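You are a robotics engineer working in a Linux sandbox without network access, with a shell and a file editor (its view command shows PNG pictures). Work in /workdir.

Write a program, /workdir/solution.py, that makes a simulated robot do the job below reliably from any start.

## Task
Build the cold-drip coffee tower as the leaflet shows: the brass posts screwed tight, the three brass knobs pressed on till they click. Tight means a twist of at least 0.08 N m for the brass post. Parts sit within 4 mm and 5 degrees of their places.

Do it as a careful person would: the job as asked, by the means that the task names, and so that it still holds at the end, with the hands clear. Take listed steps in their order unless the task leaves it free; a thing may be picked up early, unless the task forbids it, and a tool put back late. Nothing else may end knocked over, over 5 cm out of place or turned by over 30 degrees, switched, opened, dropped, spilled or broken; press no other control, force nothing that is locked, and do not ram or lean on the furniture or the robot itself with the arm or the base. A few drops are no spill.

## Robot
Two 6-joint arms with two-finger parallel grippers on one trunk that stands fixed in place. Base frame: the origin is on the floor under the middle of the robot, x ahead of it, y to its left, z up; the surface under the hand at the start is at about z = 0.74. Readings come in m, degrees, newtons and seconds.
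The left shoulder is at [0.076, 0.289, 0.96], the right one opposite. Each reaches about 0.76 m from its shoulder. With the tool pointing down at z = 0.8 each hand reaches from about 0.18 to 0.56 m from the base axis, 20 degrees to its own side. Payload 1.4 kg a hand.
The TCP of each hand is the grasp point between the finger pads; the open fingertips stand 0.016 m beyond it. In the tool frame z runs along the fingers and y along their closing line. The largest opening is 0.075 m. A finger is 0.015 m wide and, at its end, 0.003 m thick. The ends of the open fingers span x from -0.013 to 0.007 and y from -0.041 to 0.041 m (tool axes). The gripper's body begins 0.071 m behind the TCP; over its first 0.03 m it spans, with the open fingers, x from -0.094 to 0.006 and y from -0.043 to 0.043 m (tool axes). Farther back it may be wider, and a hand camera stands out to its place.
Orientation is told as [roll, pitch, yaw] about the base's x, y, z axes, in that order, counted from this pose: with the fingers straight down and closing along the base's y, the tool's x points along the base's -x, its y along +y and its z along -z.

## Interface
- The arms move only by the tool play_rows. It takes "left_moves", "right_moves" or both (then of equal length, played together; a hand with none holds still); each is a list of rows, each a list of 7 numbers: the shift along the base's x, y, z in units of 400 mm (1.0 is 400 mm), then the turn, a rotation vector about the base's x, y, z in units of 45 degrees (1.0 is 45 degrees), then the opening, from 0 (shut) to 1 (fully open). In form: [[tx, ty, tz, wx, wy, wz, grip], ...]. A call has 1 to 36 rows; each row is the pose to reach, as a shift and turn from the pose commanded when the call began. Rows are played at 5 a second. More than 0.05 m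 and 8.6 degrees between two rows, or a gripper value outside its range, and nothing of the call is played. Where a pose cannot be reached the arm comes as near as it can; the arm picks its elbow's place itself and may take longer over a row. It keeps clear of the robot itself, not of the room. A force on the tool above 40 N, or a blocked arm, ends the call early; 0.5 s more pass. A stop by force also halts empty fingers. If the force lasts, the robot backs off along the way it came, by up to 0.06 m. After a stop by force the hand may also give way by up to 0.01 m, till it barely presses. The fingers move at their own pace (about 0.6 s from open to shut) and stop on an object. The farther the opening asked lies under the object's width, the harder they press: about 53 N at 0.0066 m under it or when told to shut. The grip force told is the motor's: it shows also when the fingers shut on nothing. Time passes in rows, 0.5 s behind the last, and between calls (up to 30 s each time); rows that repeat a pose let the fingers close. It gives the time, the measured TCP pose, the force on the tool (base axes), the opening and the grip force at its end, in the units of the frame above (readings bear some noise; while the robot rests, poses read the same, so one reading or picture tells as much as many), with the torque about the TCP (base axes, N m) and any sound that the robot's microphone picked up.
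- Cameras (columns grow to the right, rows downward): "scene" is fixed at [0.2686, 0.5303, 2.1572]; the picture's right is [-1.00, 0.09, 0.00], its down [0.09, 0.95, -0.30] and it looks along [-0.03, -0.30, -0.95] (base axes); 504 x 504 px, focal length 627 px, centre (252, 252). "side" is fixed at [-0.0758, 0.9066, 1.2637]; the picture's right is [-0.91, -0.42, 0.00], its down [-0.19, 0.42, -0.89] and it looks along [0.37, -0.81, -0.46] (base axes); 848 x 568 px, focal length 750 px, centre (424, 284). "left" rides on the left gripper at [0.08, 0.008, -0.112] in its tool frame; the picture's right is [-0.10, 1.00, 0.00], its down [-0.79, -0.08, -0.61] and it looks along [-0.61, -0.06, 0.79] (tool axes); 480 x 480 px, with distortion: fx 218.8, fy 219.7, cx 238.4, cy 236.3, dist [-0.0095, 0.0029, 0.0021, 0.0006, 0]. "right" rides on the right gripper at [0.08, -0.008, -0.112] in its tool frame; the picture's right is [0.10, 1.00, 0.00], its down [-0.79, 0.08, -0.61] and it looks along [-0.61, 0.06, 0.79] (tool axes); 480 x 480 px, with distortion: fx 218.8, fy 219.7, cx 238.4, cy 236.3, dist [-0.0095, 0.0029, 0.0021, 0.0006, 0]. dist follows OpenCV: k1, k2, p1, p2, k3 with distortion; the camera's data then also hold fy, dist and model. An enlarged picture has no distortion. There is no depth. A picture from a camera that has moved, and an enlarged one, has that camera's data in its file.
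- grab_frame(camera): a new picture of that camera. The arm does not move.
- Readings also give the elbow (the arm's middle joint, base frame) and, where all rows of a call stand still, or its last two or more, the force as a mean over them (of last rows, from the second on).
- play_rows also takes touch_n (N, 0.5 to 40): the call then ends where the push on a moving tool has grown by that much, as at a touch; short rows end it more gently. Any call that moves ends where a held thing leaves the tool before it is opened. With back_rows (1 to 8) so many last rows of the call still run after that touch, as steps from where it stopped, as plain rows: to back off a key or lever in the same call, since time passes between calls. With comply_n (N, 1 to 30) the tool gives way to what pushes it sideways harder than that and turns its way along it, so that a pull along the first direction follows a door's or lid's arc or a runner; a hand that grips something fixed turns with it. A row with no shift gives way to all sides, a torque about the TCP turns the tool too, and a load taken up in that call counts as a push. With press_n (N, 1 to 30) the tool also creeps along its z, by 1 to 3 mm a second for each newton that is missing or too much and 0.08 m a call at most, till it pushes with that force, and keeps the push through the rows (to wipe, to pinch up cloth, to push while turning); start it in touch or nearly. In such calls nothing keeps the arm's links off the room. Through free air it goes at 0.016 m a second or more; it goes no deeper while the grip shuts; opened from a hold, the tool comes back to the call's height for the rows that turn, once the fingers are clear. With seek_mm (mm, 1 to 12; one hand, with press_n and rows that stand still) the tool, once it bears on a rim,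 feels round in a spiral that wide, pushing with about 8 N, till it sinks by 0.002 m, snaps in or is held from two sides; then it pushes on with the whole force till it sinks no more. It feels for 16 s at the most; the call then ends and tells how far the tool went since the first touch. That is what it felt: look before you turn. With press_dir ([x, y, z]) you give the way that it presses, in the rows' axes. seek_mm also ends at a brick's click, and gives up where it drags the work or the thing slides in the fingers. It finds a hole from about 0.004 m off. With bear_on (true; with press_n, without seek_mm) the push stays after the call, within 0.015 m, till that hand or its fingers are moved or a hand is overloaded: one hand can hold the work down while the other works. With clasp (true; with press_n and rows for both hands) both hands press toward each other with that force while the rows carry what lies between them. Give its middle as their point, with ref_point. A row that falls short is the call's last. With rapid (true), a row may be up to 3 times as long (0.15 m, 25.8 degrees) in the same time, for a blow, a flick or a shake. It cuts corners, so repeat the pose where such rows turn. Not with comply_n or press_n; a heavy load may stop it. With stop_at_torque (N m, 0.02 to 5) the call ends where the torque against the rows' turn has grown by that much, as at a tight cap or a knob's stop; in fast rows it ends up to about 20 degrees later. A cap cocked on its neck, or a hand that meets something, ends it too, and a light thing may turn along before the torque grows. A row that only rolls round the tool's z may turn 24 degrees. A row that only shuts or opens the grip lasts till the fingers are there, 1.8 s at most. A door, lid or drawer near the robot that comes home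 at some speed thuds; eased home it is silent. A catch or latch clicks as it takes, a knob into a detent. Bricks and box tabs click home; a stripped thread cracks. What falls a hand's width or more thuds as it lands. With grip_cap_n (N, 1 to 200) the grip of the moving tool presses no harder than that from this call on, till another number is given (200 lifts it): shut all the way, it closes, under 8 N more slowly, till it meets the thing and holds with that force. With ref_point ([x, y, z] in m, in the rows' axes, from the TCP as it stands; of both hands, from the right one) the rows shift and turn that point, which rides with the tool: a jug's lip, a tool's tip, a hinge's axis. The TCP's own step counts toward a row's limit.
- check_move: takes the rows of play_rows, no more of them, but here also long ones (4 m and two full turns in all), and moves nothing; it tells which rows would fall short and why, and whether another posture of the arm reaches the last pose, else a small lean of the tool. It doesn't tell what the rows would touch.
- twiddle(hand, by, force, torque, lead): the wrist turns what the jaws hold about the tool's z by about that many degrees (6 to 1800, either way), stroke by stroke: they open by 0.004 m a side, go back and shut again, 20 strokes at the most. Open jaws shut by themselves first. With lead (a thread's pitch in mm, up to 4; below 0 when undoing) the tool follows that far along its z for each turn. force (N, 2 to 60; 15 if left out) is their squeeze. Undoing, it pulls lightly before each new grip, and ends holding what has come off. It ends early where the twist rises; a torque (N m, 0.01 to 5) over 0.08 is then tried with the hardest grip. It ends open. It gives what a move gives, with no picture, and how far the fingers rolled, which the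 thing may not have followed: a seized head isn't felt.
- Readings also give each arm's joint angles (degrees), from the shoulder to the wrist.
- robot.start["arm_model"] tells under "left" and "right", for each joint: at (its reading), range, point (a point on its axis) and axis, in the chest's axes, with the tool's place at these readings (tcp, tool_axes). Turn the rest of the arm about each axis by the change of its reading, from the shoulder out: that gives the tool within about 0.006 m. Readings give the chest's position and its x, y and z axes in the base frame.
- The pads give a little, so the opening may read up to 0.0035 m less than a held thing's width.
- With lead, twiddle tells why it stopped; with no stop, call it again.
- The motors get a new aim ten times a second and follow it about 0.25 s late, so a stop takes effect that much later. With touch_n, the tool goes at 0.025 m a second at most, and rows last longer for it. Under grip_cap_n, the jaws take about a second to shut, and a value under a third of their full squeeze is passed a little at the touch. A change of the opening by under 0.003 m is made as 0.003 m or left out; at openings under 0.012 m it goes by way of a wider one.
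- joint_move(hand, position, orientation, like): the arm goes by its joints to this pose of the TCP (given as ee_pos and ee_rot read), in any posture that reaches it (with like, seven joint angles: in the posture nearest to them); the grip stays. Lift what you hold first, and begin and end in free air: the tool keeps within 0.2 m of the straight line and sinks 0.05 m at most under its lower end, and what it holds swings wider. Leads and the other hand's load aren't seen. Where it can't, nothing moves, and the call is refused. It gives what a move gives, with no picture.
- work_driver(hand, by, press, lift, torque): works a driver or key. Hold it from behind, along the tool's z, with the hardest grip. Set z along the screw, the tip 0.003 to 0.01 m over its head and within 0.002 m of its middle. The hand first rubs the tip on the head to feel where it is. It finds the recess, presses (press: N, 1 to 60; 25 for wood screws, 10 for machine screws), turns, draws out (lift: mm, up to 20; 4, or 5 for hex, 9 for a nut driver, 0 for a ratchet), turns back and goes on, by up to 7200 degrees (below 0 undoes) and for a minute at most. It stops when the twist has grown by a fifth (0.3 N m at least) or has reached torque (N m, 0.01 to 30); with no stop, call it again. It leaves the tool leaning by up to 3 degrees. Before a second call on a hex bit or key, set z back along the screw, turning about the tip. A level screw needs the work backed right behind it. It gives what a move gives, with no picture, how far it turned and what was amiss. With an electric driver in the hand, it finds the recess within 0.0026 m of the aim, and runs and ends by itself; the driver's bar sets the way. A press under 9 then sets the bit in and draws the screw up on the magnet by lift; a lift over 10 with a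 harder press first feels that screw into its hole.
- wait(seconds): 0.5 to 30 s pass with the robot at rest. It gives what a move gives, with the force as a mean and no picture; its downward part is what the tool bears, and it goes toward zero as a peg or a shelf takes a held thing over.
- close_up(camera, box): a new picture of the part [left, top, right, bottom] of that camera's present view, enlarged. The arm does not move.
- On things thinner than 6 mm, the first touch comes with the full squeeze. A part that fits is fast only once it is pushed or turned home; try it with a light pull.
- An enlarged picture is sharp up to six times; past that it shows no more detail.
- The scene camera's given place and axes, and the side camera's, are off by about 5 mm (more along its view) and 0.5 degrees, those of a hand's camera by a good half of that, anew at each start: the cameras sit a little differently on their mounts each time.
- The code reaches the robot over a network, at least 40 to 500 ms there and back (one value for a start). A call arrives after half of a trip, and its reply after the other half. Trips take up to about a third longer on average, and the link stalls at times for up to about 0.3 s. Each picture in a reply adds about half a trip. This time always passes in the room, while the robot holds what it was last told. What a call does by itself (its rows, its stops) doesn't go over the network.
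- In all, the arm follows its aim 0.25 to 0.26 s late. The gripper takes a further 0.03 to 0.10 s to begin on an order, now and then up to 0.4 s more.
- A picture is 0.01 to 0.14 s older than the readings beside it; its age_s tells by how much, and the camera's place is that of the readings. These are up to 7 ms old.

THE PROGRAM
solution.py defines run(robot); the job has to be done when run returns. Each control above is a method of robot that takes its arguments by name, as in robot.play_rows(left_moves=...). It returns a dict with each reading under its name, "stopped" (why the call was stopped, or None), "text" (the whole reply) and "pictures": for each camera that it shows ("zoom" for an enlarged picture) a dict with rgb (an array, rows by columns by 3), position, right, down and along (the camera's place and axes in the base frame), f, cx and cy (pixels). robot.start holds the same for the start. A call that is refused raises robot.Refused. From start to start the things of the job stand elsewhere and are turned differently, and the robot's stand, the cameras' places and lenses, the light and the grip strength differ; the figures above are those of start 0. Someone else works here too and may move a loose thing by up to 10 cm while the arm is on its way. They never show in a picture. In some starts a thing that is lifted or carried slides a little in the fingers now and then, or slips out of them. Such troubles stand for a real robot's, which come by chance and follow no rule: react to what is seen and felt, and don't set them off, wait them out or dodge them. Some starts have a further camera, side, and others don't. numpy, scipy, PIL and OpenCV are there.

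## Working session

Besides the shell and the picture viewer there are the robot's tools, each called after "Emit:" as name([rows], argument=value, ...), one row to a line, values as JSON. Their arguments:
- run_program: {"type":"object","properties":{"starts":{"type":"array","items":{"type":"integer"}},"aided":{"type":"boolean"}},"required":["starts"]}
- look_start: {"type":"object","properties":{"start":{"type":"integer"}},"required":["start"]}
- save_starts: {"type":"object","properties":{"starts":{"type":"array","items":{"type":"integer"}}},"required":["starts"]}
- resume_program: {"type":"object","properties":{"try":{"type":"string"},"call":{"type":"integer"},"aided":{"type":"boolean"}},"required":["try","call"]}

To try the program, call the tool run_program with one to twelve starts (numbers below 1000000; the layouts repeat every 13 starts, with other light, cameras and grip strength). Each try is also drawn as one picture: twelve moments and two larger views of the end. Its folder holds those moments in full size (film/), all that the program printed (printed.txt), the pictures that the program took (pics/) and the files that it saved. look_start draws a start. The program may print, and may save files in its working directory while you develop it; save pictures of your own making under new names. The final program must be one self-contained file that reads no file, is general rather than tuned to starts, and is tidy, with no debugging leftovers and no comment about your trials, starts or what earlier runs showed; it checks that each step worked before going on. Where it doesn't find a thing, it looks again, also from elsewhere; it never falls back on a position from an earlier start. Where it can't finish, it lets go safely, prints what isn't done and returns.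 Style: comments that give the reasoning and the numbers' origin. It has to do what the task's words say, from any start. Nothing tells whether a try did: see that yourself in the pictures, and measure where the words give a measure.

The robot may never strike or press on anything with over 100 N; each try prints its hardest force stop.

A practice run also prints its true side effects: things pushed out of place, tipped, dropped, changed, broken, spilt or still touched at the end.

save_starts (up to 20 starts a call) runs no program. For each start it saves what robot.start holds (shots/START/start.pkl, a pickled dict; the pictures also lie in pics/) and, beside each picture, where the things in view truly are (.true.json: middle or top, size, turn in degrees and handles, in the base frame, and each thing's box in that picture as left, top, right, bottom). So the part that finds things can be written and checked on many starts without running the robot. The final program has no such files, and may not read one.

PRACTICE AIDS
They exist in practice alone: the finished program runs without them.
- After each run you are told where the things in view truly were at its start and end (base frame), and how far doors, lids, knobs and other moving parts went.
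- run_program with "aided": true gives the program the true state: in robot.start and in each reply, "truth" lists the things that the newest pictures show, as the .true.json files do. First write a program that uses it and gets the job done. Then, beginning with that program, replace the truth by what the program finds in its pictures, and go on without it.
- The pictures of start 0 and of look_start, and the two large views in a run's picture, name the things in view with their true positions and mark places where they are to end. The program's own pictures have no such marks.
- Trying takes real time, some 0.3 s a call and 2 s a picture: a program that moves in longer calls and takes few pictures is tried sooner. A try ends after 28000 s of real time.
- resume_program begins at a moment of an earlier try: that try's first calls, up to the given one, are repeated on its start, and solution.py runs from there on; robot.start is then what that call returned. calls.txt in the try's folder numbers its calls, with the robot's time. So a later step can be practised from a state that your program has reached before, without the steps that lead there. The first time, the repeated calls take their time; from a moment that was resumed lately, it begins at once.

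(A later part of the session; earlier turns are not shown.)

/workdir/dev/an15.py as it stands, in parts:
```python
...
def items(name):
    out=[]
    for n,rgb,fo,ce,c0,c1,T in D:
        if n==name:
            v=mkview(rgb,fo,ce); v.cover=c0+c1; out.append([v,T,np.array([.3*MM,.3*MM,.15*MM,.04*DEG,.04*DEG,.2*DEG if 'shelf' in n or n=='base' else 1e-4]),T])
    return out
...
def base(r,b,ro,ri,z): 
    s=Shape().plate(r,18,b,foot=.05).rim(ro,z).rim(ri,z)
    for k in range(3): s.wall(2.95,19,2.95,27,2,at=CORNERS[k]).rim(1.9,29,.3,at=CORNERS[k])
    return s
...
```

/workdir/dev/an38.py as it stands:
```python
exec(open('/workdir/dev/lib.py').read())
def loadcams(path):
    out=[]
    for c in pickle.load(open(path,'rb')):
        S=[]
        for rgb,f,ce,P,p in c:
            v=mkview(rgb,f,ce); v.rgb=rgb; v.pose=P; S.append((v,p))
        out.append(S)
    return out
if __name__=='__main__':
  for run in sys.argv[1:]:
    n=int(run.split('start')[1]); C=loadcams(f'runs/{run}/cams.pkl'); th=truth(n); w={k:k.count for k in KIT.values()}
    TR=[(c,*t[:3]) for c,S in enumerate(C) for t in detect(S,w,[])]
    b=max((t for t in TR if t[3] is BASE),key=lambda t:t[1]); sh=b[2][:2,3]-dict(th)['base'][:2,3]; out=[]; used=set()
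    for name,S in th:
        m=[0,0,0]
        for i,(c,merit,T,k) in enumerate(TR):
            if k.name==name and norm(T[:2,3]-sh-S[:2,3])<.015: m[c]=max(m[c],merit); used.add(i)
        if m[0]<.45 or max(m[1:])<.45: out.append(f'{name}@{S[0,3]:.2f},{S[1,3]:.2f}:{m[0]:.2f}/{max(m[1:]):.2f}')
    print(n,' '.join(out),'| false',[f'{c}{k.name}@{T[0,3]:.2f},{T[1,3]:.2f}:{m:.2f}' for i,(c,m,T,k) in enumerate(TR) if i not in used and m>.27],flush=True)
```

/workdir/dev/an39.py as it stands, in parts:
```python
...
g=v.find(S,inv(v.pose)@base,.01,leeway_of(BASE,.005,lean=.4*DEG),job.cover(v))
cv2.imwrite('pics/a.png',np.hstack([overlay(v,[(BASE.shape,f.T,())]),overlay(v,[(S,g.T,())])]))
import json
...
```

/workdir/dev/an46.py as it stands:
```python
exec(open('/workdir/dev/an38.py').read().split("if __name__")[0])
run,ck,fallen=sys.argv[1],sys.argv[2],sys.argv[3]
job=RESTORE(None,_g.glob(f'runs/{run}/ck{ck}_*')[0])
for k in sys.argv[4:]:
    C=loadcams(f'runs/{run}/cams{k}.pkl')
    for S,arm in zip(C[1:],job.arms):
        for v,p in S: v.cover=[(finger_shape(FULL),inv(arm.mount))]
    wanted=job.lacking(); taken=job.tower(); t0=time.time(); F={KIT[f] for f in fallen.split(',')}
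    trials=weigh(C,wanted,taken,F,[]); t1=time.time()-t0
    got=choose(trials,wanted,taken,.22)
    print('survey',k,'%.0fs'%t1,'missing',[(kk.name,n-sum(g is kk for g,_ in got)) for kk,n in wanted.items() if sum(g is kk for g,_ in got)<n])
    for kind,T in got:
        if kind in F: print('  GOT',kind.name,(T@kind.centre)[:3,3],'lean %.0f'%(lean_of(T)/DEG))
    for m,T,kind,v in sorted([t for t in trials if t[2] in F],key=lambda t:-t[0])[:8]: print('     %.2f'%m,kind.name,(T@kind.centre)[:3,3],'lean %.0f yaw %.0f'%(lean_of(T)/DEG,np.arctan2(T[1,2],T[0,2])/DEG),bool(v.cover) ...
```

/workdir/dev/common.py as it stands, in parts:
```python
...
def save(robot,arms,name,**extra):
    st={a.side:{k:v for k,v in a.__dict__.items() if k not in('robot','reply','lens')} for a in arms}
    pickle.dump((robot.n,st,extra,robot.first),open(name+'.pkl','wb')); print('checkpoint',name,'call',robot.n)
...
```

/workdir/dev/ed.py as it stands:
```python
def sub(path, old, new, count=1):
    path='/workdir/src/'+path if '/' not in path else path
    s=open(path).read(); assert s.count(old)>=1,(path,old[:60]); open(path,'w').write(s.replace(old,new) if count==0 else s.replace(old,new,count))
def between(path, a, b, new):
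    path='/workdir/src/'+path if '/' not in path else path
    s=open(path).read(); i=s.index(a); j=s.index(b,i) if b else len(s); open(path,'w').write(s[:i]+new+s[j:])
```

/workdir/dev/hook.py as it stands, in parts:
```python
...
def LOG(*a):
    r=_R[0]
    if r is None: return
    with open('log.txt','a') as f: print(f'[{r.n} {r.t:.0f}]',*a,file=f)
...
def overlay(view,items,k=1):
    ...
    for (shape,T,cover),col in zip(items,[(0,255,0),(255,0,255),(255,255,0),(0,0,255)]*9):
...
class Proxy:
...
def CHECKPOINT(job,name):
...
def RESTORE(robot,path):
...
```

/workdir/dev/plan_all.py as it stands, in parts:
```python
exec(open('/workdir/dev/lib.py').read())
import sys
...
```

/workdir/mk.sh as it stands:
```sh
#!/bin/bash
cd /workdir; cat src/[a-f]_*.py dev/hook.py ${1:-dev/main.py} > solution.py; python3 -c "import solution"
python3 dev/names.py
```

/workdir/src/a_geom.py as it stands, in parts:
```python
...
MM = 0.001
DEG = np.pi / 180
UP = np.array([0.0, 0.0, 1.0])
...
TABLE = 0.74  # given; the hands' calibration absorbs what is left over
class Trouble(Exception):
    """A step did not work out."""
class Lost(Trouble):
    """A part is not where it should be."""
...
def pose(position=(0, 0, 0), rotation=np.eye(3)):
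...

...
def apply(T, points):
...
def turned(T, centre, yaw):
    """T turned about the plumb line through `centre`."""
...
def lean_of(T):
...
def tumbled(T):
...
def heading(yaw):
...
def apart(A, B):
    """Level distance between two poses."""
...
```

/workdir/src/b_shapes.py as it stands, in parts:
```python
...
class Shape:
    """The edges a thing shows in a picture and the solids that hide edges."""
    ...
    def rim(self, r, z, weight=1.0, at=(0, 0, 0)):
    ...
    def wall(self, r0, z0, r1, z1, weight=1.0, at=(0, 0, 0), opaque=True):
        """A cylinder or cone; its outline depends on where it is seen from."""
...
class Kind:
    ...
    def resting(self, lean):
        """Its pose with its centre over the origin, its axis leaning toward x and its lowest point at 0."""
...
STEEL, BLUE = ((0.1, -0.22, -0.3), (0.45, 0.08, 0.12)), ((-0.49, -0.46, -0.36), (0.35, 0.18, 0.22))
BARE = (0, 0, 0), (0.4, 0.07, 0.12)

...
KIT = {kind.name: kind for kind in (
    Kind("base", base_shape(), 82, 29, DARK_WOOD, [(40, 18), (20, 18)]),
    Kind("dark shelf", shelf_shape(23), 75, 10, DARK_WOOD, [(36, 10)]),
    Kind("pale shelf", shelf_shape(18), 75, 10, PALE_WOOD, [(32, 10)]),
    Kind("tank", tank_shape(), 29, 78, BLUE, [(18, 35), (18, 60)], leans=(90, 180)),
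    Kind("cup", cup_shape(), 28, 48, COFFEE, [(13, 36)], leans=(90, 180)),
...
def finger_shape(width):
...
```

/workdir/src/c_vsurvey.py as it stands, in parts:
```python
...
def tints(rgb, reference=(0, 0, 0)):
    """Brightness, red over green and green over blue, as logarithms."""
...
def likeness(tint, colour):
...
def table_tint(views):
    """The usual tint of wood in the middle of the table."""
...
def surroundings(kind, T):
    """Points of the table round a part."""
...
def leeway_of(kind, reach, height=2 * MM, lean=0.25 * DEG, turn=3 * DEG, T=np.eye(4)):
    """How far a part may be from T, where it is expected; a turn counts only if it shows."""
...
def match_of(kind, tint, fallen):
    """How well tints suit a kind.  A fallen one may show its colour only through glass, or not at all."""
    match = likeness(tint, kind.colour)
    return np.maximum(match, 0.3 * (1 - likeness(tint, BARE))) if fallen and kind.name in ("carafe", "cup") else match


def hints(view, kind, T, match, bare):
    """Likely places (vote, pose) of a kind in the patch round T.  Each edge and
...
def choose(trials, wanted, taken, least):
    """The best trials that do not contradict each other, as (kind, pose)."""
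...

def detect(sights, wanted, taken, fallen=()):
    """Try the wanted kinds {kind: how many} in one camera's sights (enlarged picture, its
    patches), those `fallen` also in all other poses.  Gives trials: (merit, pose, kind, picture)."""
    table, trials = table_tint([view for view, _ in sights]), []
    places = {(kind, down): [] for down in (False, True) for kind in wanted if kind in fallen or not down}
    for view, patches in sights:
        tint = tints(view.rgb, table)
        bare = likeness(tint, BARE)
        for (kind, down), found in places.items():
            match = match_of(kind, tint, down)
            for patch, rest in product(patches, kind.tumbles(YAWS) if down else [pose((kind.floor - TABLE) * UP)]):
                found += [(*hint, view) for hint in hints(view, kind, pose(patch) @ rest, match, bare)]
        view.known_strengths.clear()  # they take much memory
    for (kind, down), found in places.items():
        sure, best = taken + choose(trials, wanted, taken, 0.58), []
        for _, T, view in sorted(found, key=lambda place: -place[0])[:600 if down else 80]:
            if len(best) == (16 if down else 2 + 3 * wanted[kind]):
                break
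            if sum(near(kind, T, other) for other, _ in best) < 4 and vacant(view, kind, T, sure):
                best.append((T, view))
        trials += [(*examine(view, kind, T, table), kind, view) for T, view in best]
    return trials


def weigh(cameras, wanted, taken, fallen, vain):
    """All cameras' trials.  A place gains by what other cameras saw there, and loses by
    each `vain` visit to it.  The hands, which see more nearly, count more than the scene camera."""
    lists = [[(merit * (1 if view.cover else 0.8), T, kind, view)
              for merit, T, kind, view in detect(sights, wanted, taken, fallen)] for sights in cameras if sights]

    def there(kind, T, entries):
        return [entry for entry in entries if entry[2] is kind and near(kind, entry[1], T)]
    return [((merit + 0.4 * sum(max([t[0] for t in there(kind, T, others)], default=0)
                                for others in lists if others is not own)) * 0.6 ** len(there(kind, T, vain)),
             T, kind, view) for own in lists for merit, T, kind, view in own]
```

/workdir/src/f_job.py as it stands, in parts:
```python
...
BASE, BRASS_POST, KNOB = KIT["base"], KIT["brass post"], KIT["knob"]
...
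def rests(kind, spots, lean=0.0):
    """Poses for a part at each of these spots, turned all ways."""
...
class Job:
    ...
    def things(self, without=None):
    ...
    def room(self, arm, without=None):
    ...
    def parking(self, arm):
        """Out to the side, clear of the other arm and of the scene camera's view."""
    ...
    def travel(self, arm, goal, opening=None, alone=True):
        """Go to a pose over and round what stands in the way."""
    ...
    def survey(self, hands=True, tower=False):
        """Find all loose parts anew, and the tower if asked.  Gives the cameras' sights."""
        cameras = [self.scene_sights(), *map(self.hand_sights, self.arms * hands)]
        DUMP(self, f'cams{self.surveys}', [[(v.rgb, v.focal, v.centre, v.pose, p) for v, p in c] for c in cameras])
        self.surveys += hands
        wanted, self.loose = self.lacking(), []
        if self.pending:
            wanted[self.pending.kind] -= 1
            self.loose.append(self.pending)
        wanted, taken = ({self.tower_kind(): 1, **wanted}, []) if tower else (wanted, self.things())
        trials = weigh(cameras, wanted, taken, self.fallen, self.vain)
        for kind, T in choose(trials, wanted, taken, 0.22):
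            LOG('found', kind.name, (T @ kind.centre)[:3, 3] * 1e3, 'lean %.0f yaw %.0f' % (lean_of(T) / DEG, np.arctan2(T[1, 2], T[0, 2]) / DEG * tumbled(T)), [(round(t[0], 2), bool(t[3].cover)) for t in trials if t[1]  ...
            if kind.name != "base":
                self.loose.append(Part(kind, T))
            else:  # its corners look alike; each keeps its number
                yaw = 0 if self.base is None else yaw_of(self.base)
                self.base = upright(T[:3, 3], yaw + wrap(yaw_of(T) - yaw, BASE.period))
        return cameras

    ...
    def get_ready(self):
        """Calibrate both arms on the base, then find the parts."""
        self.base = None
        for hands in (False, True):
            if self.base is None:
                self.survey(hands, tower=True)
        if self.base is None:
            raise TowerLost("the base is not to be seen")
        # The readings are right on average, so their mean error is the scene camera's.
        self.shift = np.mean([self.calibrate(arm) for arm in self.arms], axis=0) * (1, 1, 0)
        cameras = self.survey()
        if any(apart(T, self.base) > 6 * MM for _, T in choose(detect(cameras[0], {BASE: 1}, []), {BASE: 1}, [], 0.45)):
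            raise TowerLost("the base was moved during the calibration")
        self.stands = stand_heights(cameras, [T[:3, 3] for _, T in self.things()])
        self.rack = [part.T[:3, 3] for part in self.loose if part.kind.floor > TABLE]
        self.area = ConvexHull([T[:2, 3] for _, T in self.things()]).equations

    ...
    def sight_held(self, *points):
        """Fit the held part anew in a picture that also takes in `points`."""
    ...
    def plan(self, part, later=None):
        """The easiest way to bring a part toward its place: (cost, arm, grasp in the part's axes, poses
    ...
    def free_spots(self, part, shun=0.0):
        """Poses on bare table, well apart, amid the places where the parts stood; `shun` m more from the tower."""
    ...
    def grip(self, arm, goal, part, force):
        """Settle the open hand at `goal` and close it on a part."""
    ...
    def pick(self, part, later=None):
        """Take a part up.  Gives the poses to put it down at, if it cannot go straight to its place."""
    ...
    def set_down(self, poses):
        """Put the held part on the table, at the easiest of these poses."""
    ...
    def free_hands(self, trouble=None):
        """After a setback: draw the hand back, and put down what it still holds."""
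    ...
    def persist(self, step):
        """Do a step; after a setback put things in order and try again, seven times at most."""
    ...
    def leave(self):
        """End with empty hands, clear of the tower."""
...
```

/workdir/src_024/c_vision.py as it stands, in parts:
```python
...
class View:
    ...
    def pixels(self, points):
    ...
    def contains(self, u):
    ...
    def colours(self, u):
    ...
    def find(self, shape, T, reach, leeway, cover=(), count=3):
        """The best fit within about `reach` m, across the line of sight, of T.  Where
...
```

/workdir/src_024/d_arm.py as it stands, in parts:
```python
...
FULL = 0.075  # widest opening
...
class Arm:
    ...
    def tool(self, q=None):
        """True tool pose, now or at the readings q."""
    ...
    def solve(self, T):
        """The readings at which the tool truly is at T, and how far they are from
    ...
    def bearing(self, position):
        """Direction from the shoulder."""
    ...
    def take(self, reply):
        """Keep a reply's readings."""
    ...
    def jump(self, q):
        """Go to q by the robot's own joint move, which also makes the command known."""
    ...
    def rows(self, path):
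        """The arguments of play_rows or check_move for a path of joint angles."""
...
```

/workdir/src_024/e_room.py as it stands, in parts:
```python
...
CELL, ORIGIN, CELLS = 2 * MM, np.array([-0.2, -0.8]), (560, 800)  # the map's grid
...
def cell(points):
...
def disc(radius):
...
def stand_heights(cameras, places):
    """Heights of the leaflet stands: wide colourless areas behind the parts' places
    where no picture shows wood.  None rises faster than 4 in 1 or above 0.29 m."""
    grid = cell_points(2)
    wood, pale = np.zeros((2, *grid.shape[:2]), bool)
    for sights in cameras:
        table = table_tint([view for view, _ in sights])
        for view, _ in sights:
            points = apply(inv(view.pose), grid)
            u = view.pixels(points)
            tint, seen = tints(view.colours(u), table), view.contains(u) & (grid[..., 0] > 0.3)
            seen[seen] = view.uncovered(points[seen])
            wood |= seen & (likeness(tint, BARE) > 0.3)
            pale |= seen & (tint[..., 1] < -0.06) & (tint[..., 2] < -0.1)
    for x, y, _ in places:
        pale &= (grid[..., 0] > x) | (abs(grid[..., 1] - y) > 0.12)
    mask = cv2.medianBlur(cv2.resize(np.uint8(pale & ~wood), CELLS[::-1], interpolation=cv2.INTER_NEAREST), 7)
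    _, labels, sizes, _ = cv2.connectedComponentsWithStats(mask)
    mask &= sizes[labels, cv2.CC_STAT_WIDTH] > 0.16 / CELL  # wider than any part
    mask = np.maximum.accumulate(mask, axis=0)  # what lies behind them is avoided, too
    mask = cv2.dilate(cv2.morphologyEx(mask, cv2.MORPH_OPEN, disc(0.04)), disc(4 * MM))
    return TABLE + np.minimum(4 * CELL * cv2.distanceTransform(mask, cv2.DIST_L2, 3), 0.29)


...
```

```bash
cd /workdir && cat > dev/an40.py <<'EOF'
exec(open('/workdir/dev/an38.py').read().split("if __name__")[0])
C=loadcams(sys.argv[1]); ims=[]
for spec in sys.argv[2:]:
  P=np.array([*map(float,spec.split(',')),.77])
  for c,S in enumerate(C):
    for v,p in S:
        u=v.pixels(apply(inv(v.pose),P))
        if v.contains(u) and (abs(p[:,:2]-P[:2]).max(1)<.1).any():
            s=v.focal[0]/apply(inv(v.pose),P)[2]; h=int(.08*s); im=cv2.getRectSubPix(v.rgb,(2*h,2*h),tuple(map(float,u)))[:,:,::-1]
            im=cv2.resize(im,(300,300)); cv2.putText(im,f'{c} {p[0][:2]}',(3,14),0,.45,(0,0,255),1); ims.append(im)
ims+=[ims[0]*0]*(-len(ims)%5)
cv2.imwrite('pics/a.png',np.vstack([np.hstack(ims[i:i+5]) for i in range(0,len(ims),5)]))
EOF
python3 dev/an40.py runs/024_start54/cams1.pkl 0.66,0.13 0.39,-0.18
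```

```text
(no output)
```

View /workdir/pics/a.png

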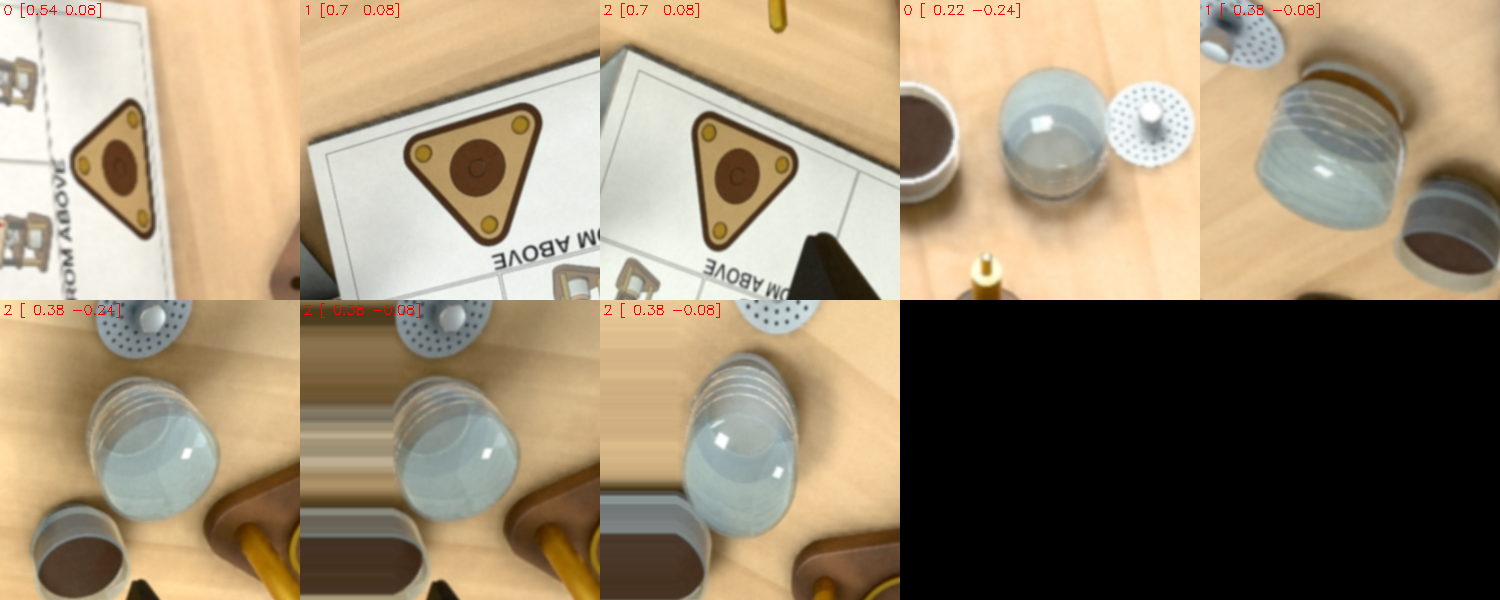

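```bash
cd /workdir && cat > dev/an47.py <<'EOF'
exec(open('/workdir/dev/an38.py').read().split("if __name__")[0])
kind=KIT['carafe']; job=RESTORE(None,_g.glob(f'runs/024_start54/ck04_*')[0])
alt=Shape().wall(29,2,29,46).rim(28.5,.5).wall(26.8, 50.3, 22.5, 63.3,.5).rim(22.9,69,.5)
ims=[]
for k in (1,2):
  C=loadcams(f'runs/024_start54/cams{k}.pkl'); T=pose((.39,-.18,TABLE))@kind.resting(np.pi)
  for c,S in enumerate(C):
    table=table_tint([v for v,_ in S])
    for v,p in S:
        if v.contains(v.pixels(apply(inv(v.pose),T[:3,3]))) and (abs(p[:,:2]-T[:2,3]).max(1)<.085).any():
            out=[]
            for sh in (kind.shape,alt):
                f=v.find(sh,inv(v.pose)@T,.02,leeway_of(kind,.015,T=T),count=5); out+=[round(f.score,2),(v.pose@f.T)[:3,3]*1e3]
                im=overlay(v,[(sh,f.T,())]); P=apply(f.T,(0,0,.03)); u=v.pixels(P); h=int(.06*v.focal[0]/P[2]); ims.append(cv2.resize(cv2.getRectSubPix(im,(2*h,2*h),tuple(map(float,u))),(320,320)))
            W=v.pose@f.T
            own,ar=(tints(v.colours(v.pixels(apply(inv(v.pose),q))[None])[0],table) for q in (apply(W,kind.probes),surroundings(kind,W)))
            print(k,c,*out,'tint',np.median(own,0),'match %.2f around %.2f'%(match_of(kind,own,True).mean(),likeness(ar,BARE).mean()))
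ims+=[ims[0]*0]*(-len(ims)%4)
cv2.imwrite('pics/a.png',np.vstack([np.hstack(ims[i:i+4]) for i in range(0,len(ims),4)]))
EOF
python3 dev/an47.py
```

```text
1 0 0.45 [ 387.6  -181.87  809.05] 0.42 [ 387.88 -181.83  808.84] tint [-0.29 -0.14 -0.16] match 0.28 around 0.60
1 2 0.39 [ 386.91 -183.85  809.21] 0.41 [ 385.6  -185.14  807.9 ] tint [-0.15 -0.15 -0.2 ] match 0.28 around 0.47
2 0 0.45 [ 387.56 -181.9   809.07] 0.41 [ 387.87 -181.68  808.84] tint [-0.29 -0.14 -0.16] match 0.28 around 0.60
2 2 0.37 [ 390.76 -182.9   809.37] 0.39 [ 387.93 -183.43  807.72] tint [-0.24 -0.13 -0.17] match 0.28 around 0.46
```

View /workdir/pics/a.png

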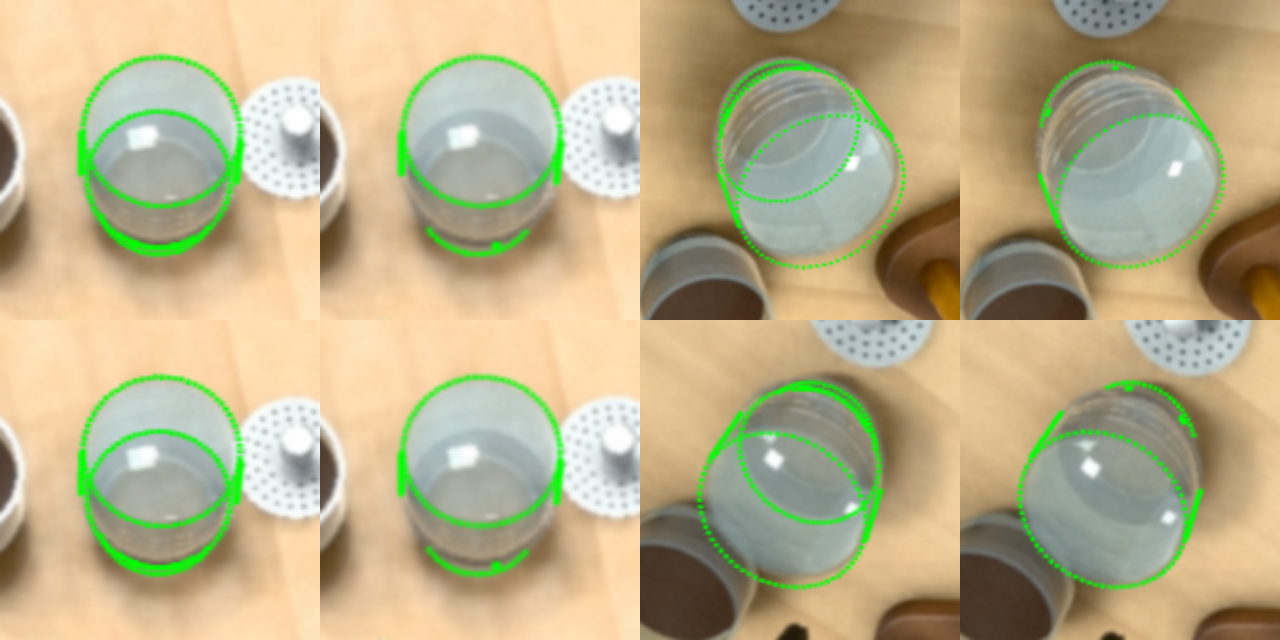

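```bash
cd /workdir && cat > /tmp/e.py <<'EOF'
exec(open('dev/ed.py').read())
F='src/c_vsurvey.py'
sub(F,'''    """How well tints suit a kind.  A fallen one may show its colour only through glass, or not at all."""
    match = likeness(tint, kind.colour)
    return np.maximum(match, 0.3 * (1 - likeness(tint, BARE))) if fallen and kind.name in ("carafe", "cup") else match
''','''    """How well tints suit a kind.  A fallen vessel may show nothing but its glass."""
    match = likeness(tint, kind.colour)
    return np.maximum(match, 0.4 * likeness(tint, GLASS)) if fallen and kind.name in ("carafe", "cup") else match
''')
sub(F,'def detect(sights, wanted, taken, fallen=()):','def detect(sights, wanted, taken, stands, fallen=()):')
sub(F,'''                found += [(*hint, view) for hint in hints(view, kind, pose(patch) @ rest, match, bare)]
''','''                found += [(vote, T, view) for vote, T in hints(view, kind, pose(patch) @ rest, match, bare)
                          if stands[cell(T[:3, 3])] < TABLE + 0.06]  # the leaflets show parts, too
''')
sub(F,'def weigh(cameras, wanted, taken, fallen, vain):','def weigh(cameras, wanted, taken, stands, fallen, vain):')
sub(F,'detect(sights, wanted, taken, fallen)]','detect(sights, wanted, taken, stands, fallen)]')
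sub('src/b_shapes.py','BARE = (0, 0, 0), (0.4, 0.07, 0.12)','BARE, GLASS = ((0, 0, 0), (0.4, 0.07, 0.12)), ((-0.25, -0.16, -0.2), (0.3, 0.07, 0.11))')
F='src/f_job.py'
sub(F,'weigh(cameras, wanted, taken, self.fallen, self.vain)','weigh(cameras, wanted, taken, self.stands, self.fallen, self.vain)')
sub(F,'''        if any(apart(T, self.base) > 6 * MM for _, T in choose(detect(cameras[0], {BASE: 1}, []), {BASE: 1}, [], 0.45)):
''','''        again = choose(detect(cameras[0], {BASE: 1}, [], self.stands), {BASE: 1}, [], 0.45)
        if any(apart(T, self.base) > 6 * MM for _, T in again):
''')
sub('dev/an46.py','weigh(C,wanted,taken,F,[])','weigh(C,wanted,taken,job.stands,F,[])')
EOF
python3 /tmp/e.py; (python3 dev/an46.py 024_start54 04 carafe 1 2 > /tmp/p1.txt &) ; python3 dev/an46.py 024_start54 04 carafe 3 4; cat /tmp/p1.txt
cat > dev/an47.py <<'EOF'
exec(open('/workdir/dev/an38.py').read().split("if __name__")[0])
kind=KIT['carafe']; items=[]
for k in (1,2,3,4):
  C=loadcams(f'runs/024_start54/cams{k}.pkl'); T=pose((.387,-.183,TABLE))@kind.resting(np.pi)
  for c,S in enumerate(C):
    for v,p in S:
        if c and v.contains(v.pixels(apply(inv(v.pose),T[:3,3]))) and (abs(p[:,:2]-T[:2,3]).max(1)<.085).any(): items.append((v,T))
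for r,z,w in [(28.5,.5,.3),(27.5,.5,.3),(26.5,.5,.3),(25.5,0,.3),(28.5,3,.3),(27.5,2,.3),(29,4,.3)]:
    sh=Shape().wall(29, 2, 29, 46, 0.7, opaque=False).rim(r,z,w).wall(26.8, 50.3, 22.5, 63.3, 1.5).rim(26.8, 50.3).rim(22.5, 63.3).rim(22.9, 69, 0.5)
    print(r,z,np.array([v.find(sh,inv(v.pose)@T,.02,leeway_of(kind,.015,T=T),count=5).score for v,T in items]))
EOF
python3 dev/an47.py
```

```text
survey 3 56s missing []
  GOT carafe [0.66 0.14 0.77] lean 90
     0.37 carafe [0.66 0.14 0.77] lean 90 yaw -10 True
     0.37 carafe [ 0.39 -0.17  0.77] lean 180 yaw 0 False
     0.36 carafe [0.67 0.13 0.77] lean 90 yaw 36 False
     0.35 carafe [0.66 0.14 0.77] lean 90 yaw -5 True
     0.34 carafe [ 0.38 -0.16  0.77] lean 90 yaw 110 True
     0.33 carafe [0.67 0.13 0.77] lean 0 yaw 0 False
     0.32 carafe [0.67 0.13 0.77] lean 90 yaw 32 True
     0.32 carafe [0.66 0.15 0.77] lean 90 yaw -24 True
survey 4 55s missing []
  GOT carafe [0.66 0.13 0.77] lean 90
     0.55 carafe [0.66 0.13 0.77] lean 90 yaw 21 True
     0.52 carafe [0.67 0.13 0.77] lean 90 yaw 31 True
     0.51 carafe [0.66 0.14 0.77] lean 90 yaw -10 True
     0.50 carafe [0.67 0.13 0.77] lean 90 yaw 36 False
     0.50 carafe [0.66 0.14 0.77] lean 90 yaw -4 True
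     0.49 carafe [0.66 0.13 0.77] lean 90 yaw 49 True
     0.47 carafe [0.66 0.14 0.77] lean 90 yaw -22 True
     0.46 carafe [0.67 0.13 0.77] lean 0 yaw 0 False
survey 1 53s missing []
  GOT carafe [0.67 0.13 0.77] lean 90
     0.53 carafe [0.67 0.13 0.77] lean 90 yaw 31 True
     0.51 carafe [0.67 0.14 0.77] lean 90 yaw 36 False
     0.49 carafe [0.66 0.14 0.77] lean 90 yaw -9 True
     0.48 carafe [0.66 0.13 0.77] lean 90 yaw 15 True
     0.48 carafe [0.66 0.14 0.77] lean 90 yaw -5 True
     0.46 carafe [0.66 0.15 0.77] lean 90 yaw -25 True
     0.45 carafe [0.67 0.13 0.77] lean 0 yaw 0 False
     0.36 carafe [ 0.39 -0.17  0.77] lean 180 yaw 0 False
survey 2 51s missing []
  GOT carafe [0.65 0.15 0.77] lean 90
     0.36 carafe [ 0.45 -0.15  0.77] lean 90 yaw 45 True
     0.32 carafe [0.65 0.15 0.77] lean 90 yaw -18 True
     0.31 carafe [0.65 0.15 0.77] lean 90 yaw -13 True
     0.27 carafe [0.66 0.15 0.77] lean 90 yaw -28 True
     0.26 carafe [ 0.39 -0.17  0.77] lean 180 yaw 0 False
     0.26 carafe [0.67 0.13 0.77] lean 90 yaw 36 False
     0.26 carafe [0.26 0.23 0.77] lean 90 yaw -22 True
     0.25 carafe [0.27 0.25 0.77] lean 90 yaw -28 True
28.5 0.5 [0.39 0.37 0.38 0.38]
27.5 0.5 [0.4  0.37 0.39 0.39]
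26.5 0.5 [0.39 0.37 0.38 0.39]
25.5 0 [0.39 0.37 0.38 0.38]
28.5 3 [0.4  0.38 0.39 0.39]
27.5 2 [0.41 0.37 0.4  0.41]
29 4 [0.4  0.38 0.39 0.39]
```

```bash
cd /workdir && cat > dev/an48.py <<'EOF'
exec(open('/workdir/dev/lib.py').read())
ims=[]
for run in (52,53,54,55,56,58,59,60,61,62,63,64):
    job=RESTORE(None,_g.glob(f'runs/024_start{run}/ck01_*')[0]); H=job.room(job.arms[0]).heights
    im=cv2.applyColorMap(np.uint8(np.clip((H[150:560,80:720]-.74)/.3,0,1)**.5*255),cv2.COLORMAP_JET)[::-1,::-1]; im=cv2.resize(im,None,fx=.6,fy=.6); cv2.putText(im,str(run),(3,14),0,.5,(255,255,255),1); ims.append(im)
    if run==54: print(job.stands[cell(np.array([[x,.13] for x in np.arange(.6,.76,.01)]))])
cv2.imwrite('pics/a.png',np.vstack([np.hstack(ims[i:i+4]) for i in range(0,12,4)]))
EOF
python3 dev/an48.py
```

```text
[0.74 0.74 0.74 0.74 0.74 0.74 0.74 0.74 0.74 0.74 0.74 0.74 0.74 0.74 0.74 0.74 0.74]
```

View /workdir/pics/a.png

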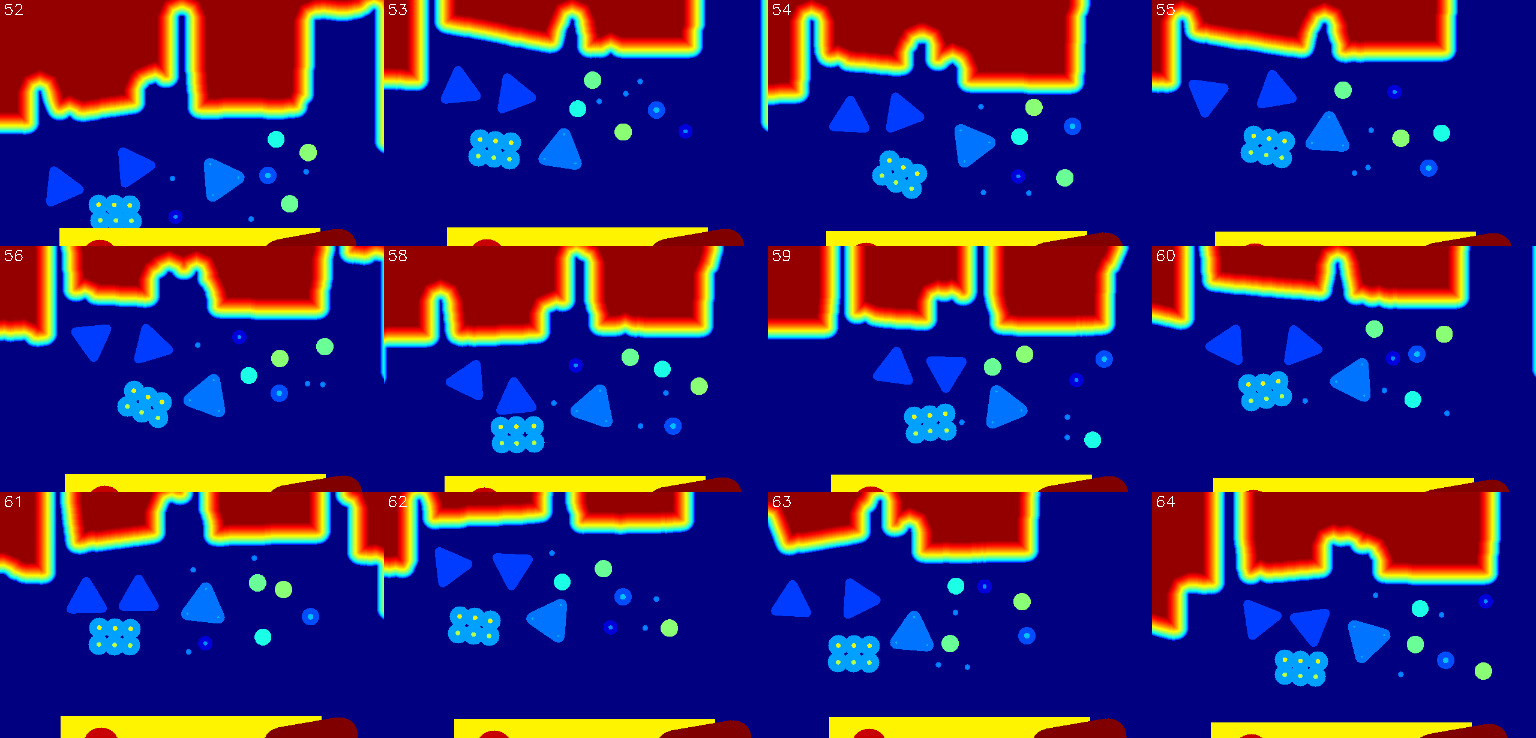

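```bash
cd /workdir && cat > /tmp/e.py <<'EOF'
exec(open('dev/ed.py').read())
sub('src/e_room.py','''    mask = cv2.dilate(cv2.morphologyEx(mask, cv2.MORPH_OPEN, disc(0.04)), disc(4 * MM))
    return TABLE + np.minimum(4 * CELL * cv2.distanceTransform(mask, cv2.DIST_L2, 3), 0.29)
''','''    mask = cv2.morphologyEx(mask, cv2.MORPH_OPEN, disc(0.04))
    # The leaflet's drawings of wooden parts leave notches up to 0.22 m wide.
    mask = cv2.dilate(cv2.morphologyEx(mask, cv2.MORPH_CLOSE, np.ones((1, 131))), disc(4 * MM))
    return TABLE + np.minimum(4 * CELL * cv2.distanceTransform(mask, cv2.DIST_L2, 3), 0.29)
''')
EOF
python3 /tmp/e.py; cat > dev/an48.py <<'EOF'
exec(open('/workdir/dev/an38.py').read().split("if __name__")[0])
ims=[]
for run in (52,53,54,55,56,58,59,60,61,62,63,64):
    job=RESTORE(None,_g.glob(f'runs/024_start{run}/ck01_*')[0]); C=loadcams(f'runs/024_start{run}/cams0.pkl')
    for S,arm in zip(C[1:],job.arms):
        for v,p in S: v.cover=[(finger_shape(FULL),inv(arm.mount))]
    job.stands=stand_heights(C,[T[:3,3] for _,T in job.things()]); np.save(f'/tmp/stands{run}.npy',job.stands); H=job.room(job.arms[0]).heights
    im=cv2.applyColorMap(np.uint8(np.clip((H[150:560,80:720]-.74)/.3,0,1)**.5*255),cv2.COLORMAP_JET)[::-1,::-1]; im=cv2.resize(im,None,fx=.6,fy=.6); cv2.putText(im,str(run),(3,14),0,.5,(255,255,255),1); ims.append(im)
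    if run==54: print(job.stands[cell(np.array([[x,.13] for x in np.arange(.6,.76,.01)]))])
cv2.imwrite('pics/a.png',np.vstack([np.hstack(ims[i:i+4]) for i in range(0,12,4)]))
EOF
python3 dev/an48.py; sed -i "s#^for k in sys.argv\[4:\]:#if os.path.exists(f'/tmp/stands{run[9:]}.npy') and run[:3]=='024': job.stands=np.load(f'/tmp/stands{run[9:]}.npy')\nfor k in sys.argv[4:]:#" dev/an46.py;  (python3 dev/an46.py 024_start54 04 carafe 1 2 > /tmp/p1.txt &) ; python3 dev/an46.py 024_start54 04 carafe 3 4; sleep 3; cat /tmp/p1.txt
```

```text
[0.74 0.74 0.74 0.74 0.74 0.74 0.74 0.77 0.81 0.85 0.89 0.92 0.96 1.   1.03 1.03 1.03]
survey 3 52s missing []
  GOT carafe [ 0.39 -0.17  0.77] lean 180
     0.37 carafe [ 0.39 -0.17  0.77] lean 180 yaw 0 False
     0.37 carafe [0.66 0.14 0.77] lean 90 yaw -10 True
     0.36 carafe [0.67 0.13 0.77] lean 90 yaw 36 False
     0.35 carafe [0.66 0.14 0.77] lean 90 yaw -5 True
     0.35 carafe [ 0.38 -0.16  0.77] lean 180 yaw 0 True
     0.34 carafe [ 0.38 -0.16  0.77] lean 90 yaw 110 True
     0.33 carafe [0.67 0.13 0.77] lean 0 yaw 0 False
     0.32 carafe [0.67 0.13 0.77] lean 90 yaw 32 True
survey 4 54s missing []
  GOT carafe [0.66 0.13 0.77] lean 90
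     0.55 carafe [0.66 0.13 0.77] lean 90 yaw 21 True
     0.52 carafe [0.67 0.13 0.77] lean 90 yaw 31 True
     0.51 carafe [0.66 0.14 0.77] lean 90 yaw -10 True
     0.50 carafe [0.67 0.13 0.77] lean 90 yaw 36 False
     0.50 carafe [0.66 0.14 0.77] lean 90 yaw -4 True
     0.49 carafe [0.66 0.13 0.77] lean 90 yaw 49 True
     0.47 carafe [0.66 0.14 0.77] lean 90 yaw -22 True
     0.46 carafe [0.67 0.13 0.77] lean 0 yaw 0 False
survey 1 50s missing []
  GOT carafe [0.67 0.13 0.77] lean 90
     0.53 carafe [0.67 0.13 0.77] lean 90 yaw 31 True
     0.51 carafe [0.67 0.14 0.77] lean 90 yaw 36 False
     0.49 carafe [0.66 0.14 0.77] lean 90 yaw -9 True
     0.48 carafe [0.66 0.13 0.77] lean 90 yaw 15 True
     0.48 carafe [0.66 0.14 0.77] lean 90 yaw -5 True
     0.46 carafe [0.66 0.15 0.77] lean 90 yaw -25 True
     0.45 carafe [0.67 0.13 0.77] lean 0 yaw 0 False
     0.36 carafe [ 0.39 -0.17  0.77] lean 180 yaw 0 False
survey 2 52s missing []
  GOT carafe [0.65 0.15 0.77] lean 90
     0.36 carafe [ 0.45 -0.15  0.77] lean 90 yaw 45 True
     0.32 carafe [0.65 0.15 0.77] lean 90 yaw -18 True
     0.31 carafe [0.65 0.15 0.77] lean 90 yaw -13 True
     0.27 carafe [0.66 0.15 0.77] lean 90 yaw -28 True
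     0.26 carafe [ 0.39 -0.17  0.77] lean 180 yaw 0 False
     0.26 carafe [0.67 0.13 0.77] lean 90 yaw 36 False
     0.26 carafe [0.26 0.23 0.77] lean 90 yaw -22 True
     0.25 carafe [0.27 0.25 0.77] lean 90 yaw -28 True
```

View /workdir/pics/a.png

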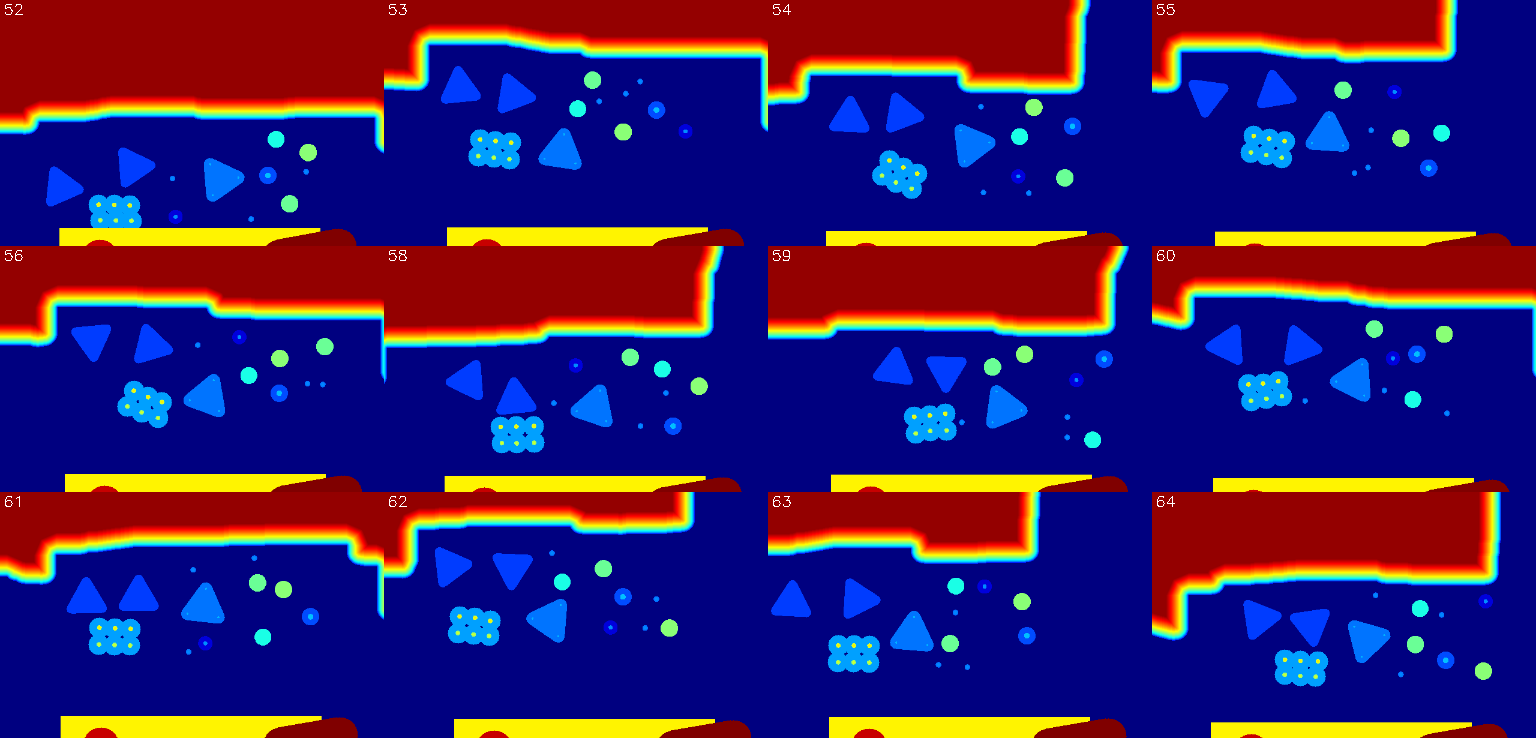

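```bash
cd /workdir && cat > /tmp/e.py <<'EOF'
exec(open('dev/ed.py').read())
sub('src/c_vsurvey.py','''if stands[cell(T[:3, 3])] < TABLE + 0.06]''','''if stands[cell(apply(T, kind.hull))].max() < TABLE + 0.06]''')
EOF
python3 /tmp/e.py; cat > dev/m_drop.py <<'EOF'


def truth_of(job,kind):
    r=job.robot.r.close_up(camera='scene',box=[0,0,504,504]); job.robot.n+=1
    names={'carafe':'glass carafe','cup':'grounds cup','screen':'drip screen','tank':'blue water tank','lid':'tank lid','knob':'brass knob'}
    for t in r.get('truth') or []:
        if t['name']==names.get(kind.name,kind.name): LOG('  TRUTH',{k:v for k,v in t.items() if k not in('box','handles','name')})
def run(robot):
    n=int(os.getcwd().split('start')[1]); rng=np.random.default_rng(n)
    names=['carafe','brass post','knob','cup','black post','tank','screen','lid']; names=[names[(n*3+k)%8] for k in range(5)]
    try:
        job=Job(Proxy(robot))
        for arm in job.arms: arm.jump(arm.solve(job.parking(arm))[0])
        job.persist(job.get_ready); res=[]
        for i,name in enumerate(names):
            kind=KIT[name]; CHECKPOINT(job,f'd{i}')
            def drop():
                parts=[p for p in job.loose if p.kind is kind and not tumbled(p.T)]
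                if not parts: raise Lost('none')
                part=min(parts,key=lambda p:job.plan(p)[0]); job.pick(part); arm=job.held.arm; job.sight_held()
                spots=job.free_spots(part); T=arm.tool(); d=norm(spots[:,:2,3]-(part.T[:2,3]+job.base[:2,3])/2,axis=1)
                for s in spots[np.argsort(d+rng.random(len(d))*.08)]:
                    G=turned(T,T[:3,3],arm.bearing(s[:3,3])-arm.bearing(T[:3,3])); G=pose(s[:3,3]+rng.uniform(.06,.16)*UP-(G@job.held.H)[:3,3])@G
                    if arm.solve(G)[1]>3*DEG: break
                job.travel(arm,G); way=heading(rng.random()*6.28)*.012
                Q=arm.solve(pose(np.outer(np.arange(1,6),way))@G)[0]; rows=arm.rows(Q); k=list(rows)[0]
                for r in rows[k][1:]: r[6]=min((job.held.width+4*MM)/FULL,1)
                arm.take(job.robot.play_rows(**rows)); arm.jump(arm.q); arm.grip(0); LOG('DROPPED',name,(G@job.held.H)[:3,3]*1e3)
            try: job.persist(drop)
            except Trouble as e: res.append(name+':nodrop'); job.leave(); continue
            state=[0]
            def right():
                if not state[0]: state[0]=1; raise Lost('dropped')
                truth_of(job,kind); CHECKPOINT(job,f'd{i}s{job.surveys-1}')
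                parts=[p for p in job.loose if p.kind is kind]
                if len(parts)<kind.count: raise Lost('not all seen')
                part=max(parts,key=lambda p:(tumbled(p.T),-p.T[2,3],-min(apart(p.T,q) for q in [pose((9,9,9))]+[o for o in others])*-1))
                state.append('%.0f'%(lean_of(part.T)/DEG))
                for _ in range(5):
                    poses=job.pick(part)
                    if poses is None:
                        job.sight_held(); job.set_down(rests(kind,job.free_spots(part)).reshape(-1,4,4)); return
                    job.set_down(poses); state.append('%.0f'%(lean_of(part.T)/DEG))
                raise Trouble('loop')
            others=[p.T for p in job.loose if p.kind is kind and p is not job.held.part]
            trouble=doubt=None
            for k in range(5):
                try:
                    if trouble: job.free_hands(trouble)
                    if doubt: job.fallen={kind}; job.survey()
                    doubt=None; right(); res.append(f'{name}:ok{k-1}:'+'>'.join(state[1:])); break
                except Trouble as e:
                    LOG('!! SETBACK',repr(e)); trouble=e; doubt=isinstance(e,Lost)
            else: res.append(f'{name}:FAIL:'+'>'.join(state[1:])); job.leave()
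            LOG('RESULT',res[-1]); job.vain=[]
        print(res); job.leave()
    except Exception as e:
        LOG(traceback.format_exc()); print('CRASH',repr(e)[:200])
EOF
./mk.sh dev/m_drop.py; python3 dev/an46.py 024_start54 04 carafe 4
```

```text
attr? fit any 1076
survey 4 56s missing []
  GOT carafe [ 0.39 -0.17  0.77] lean 180
     0.38 carafe [ 0.39 -0.17  0.77] lean 180 yaw 0 False
     0.38 carafe [ 0.43 -0.15  0.77] lean 90 yaw 36 True
     0.36 carafe [ 0.38 -0.16  0.77] lean 180 yaw 0 True
     0.35 carafe [ 0.38 -0.17  0.77] lean 90 yaw 107 True
     0.34 carafe [ 0.38 -0.17  0.77] lean 90 yaw 123 True
     0.31 carafe [ 0.38 -0.17  0.77] lean 180 yaw -0 True
     0.27 carafe [0.63 0.16 0.77] lean 0 yaw 0 True
     0.25 carafe [0.63 0.16 0.77] lean 0 yaw 0 True
```

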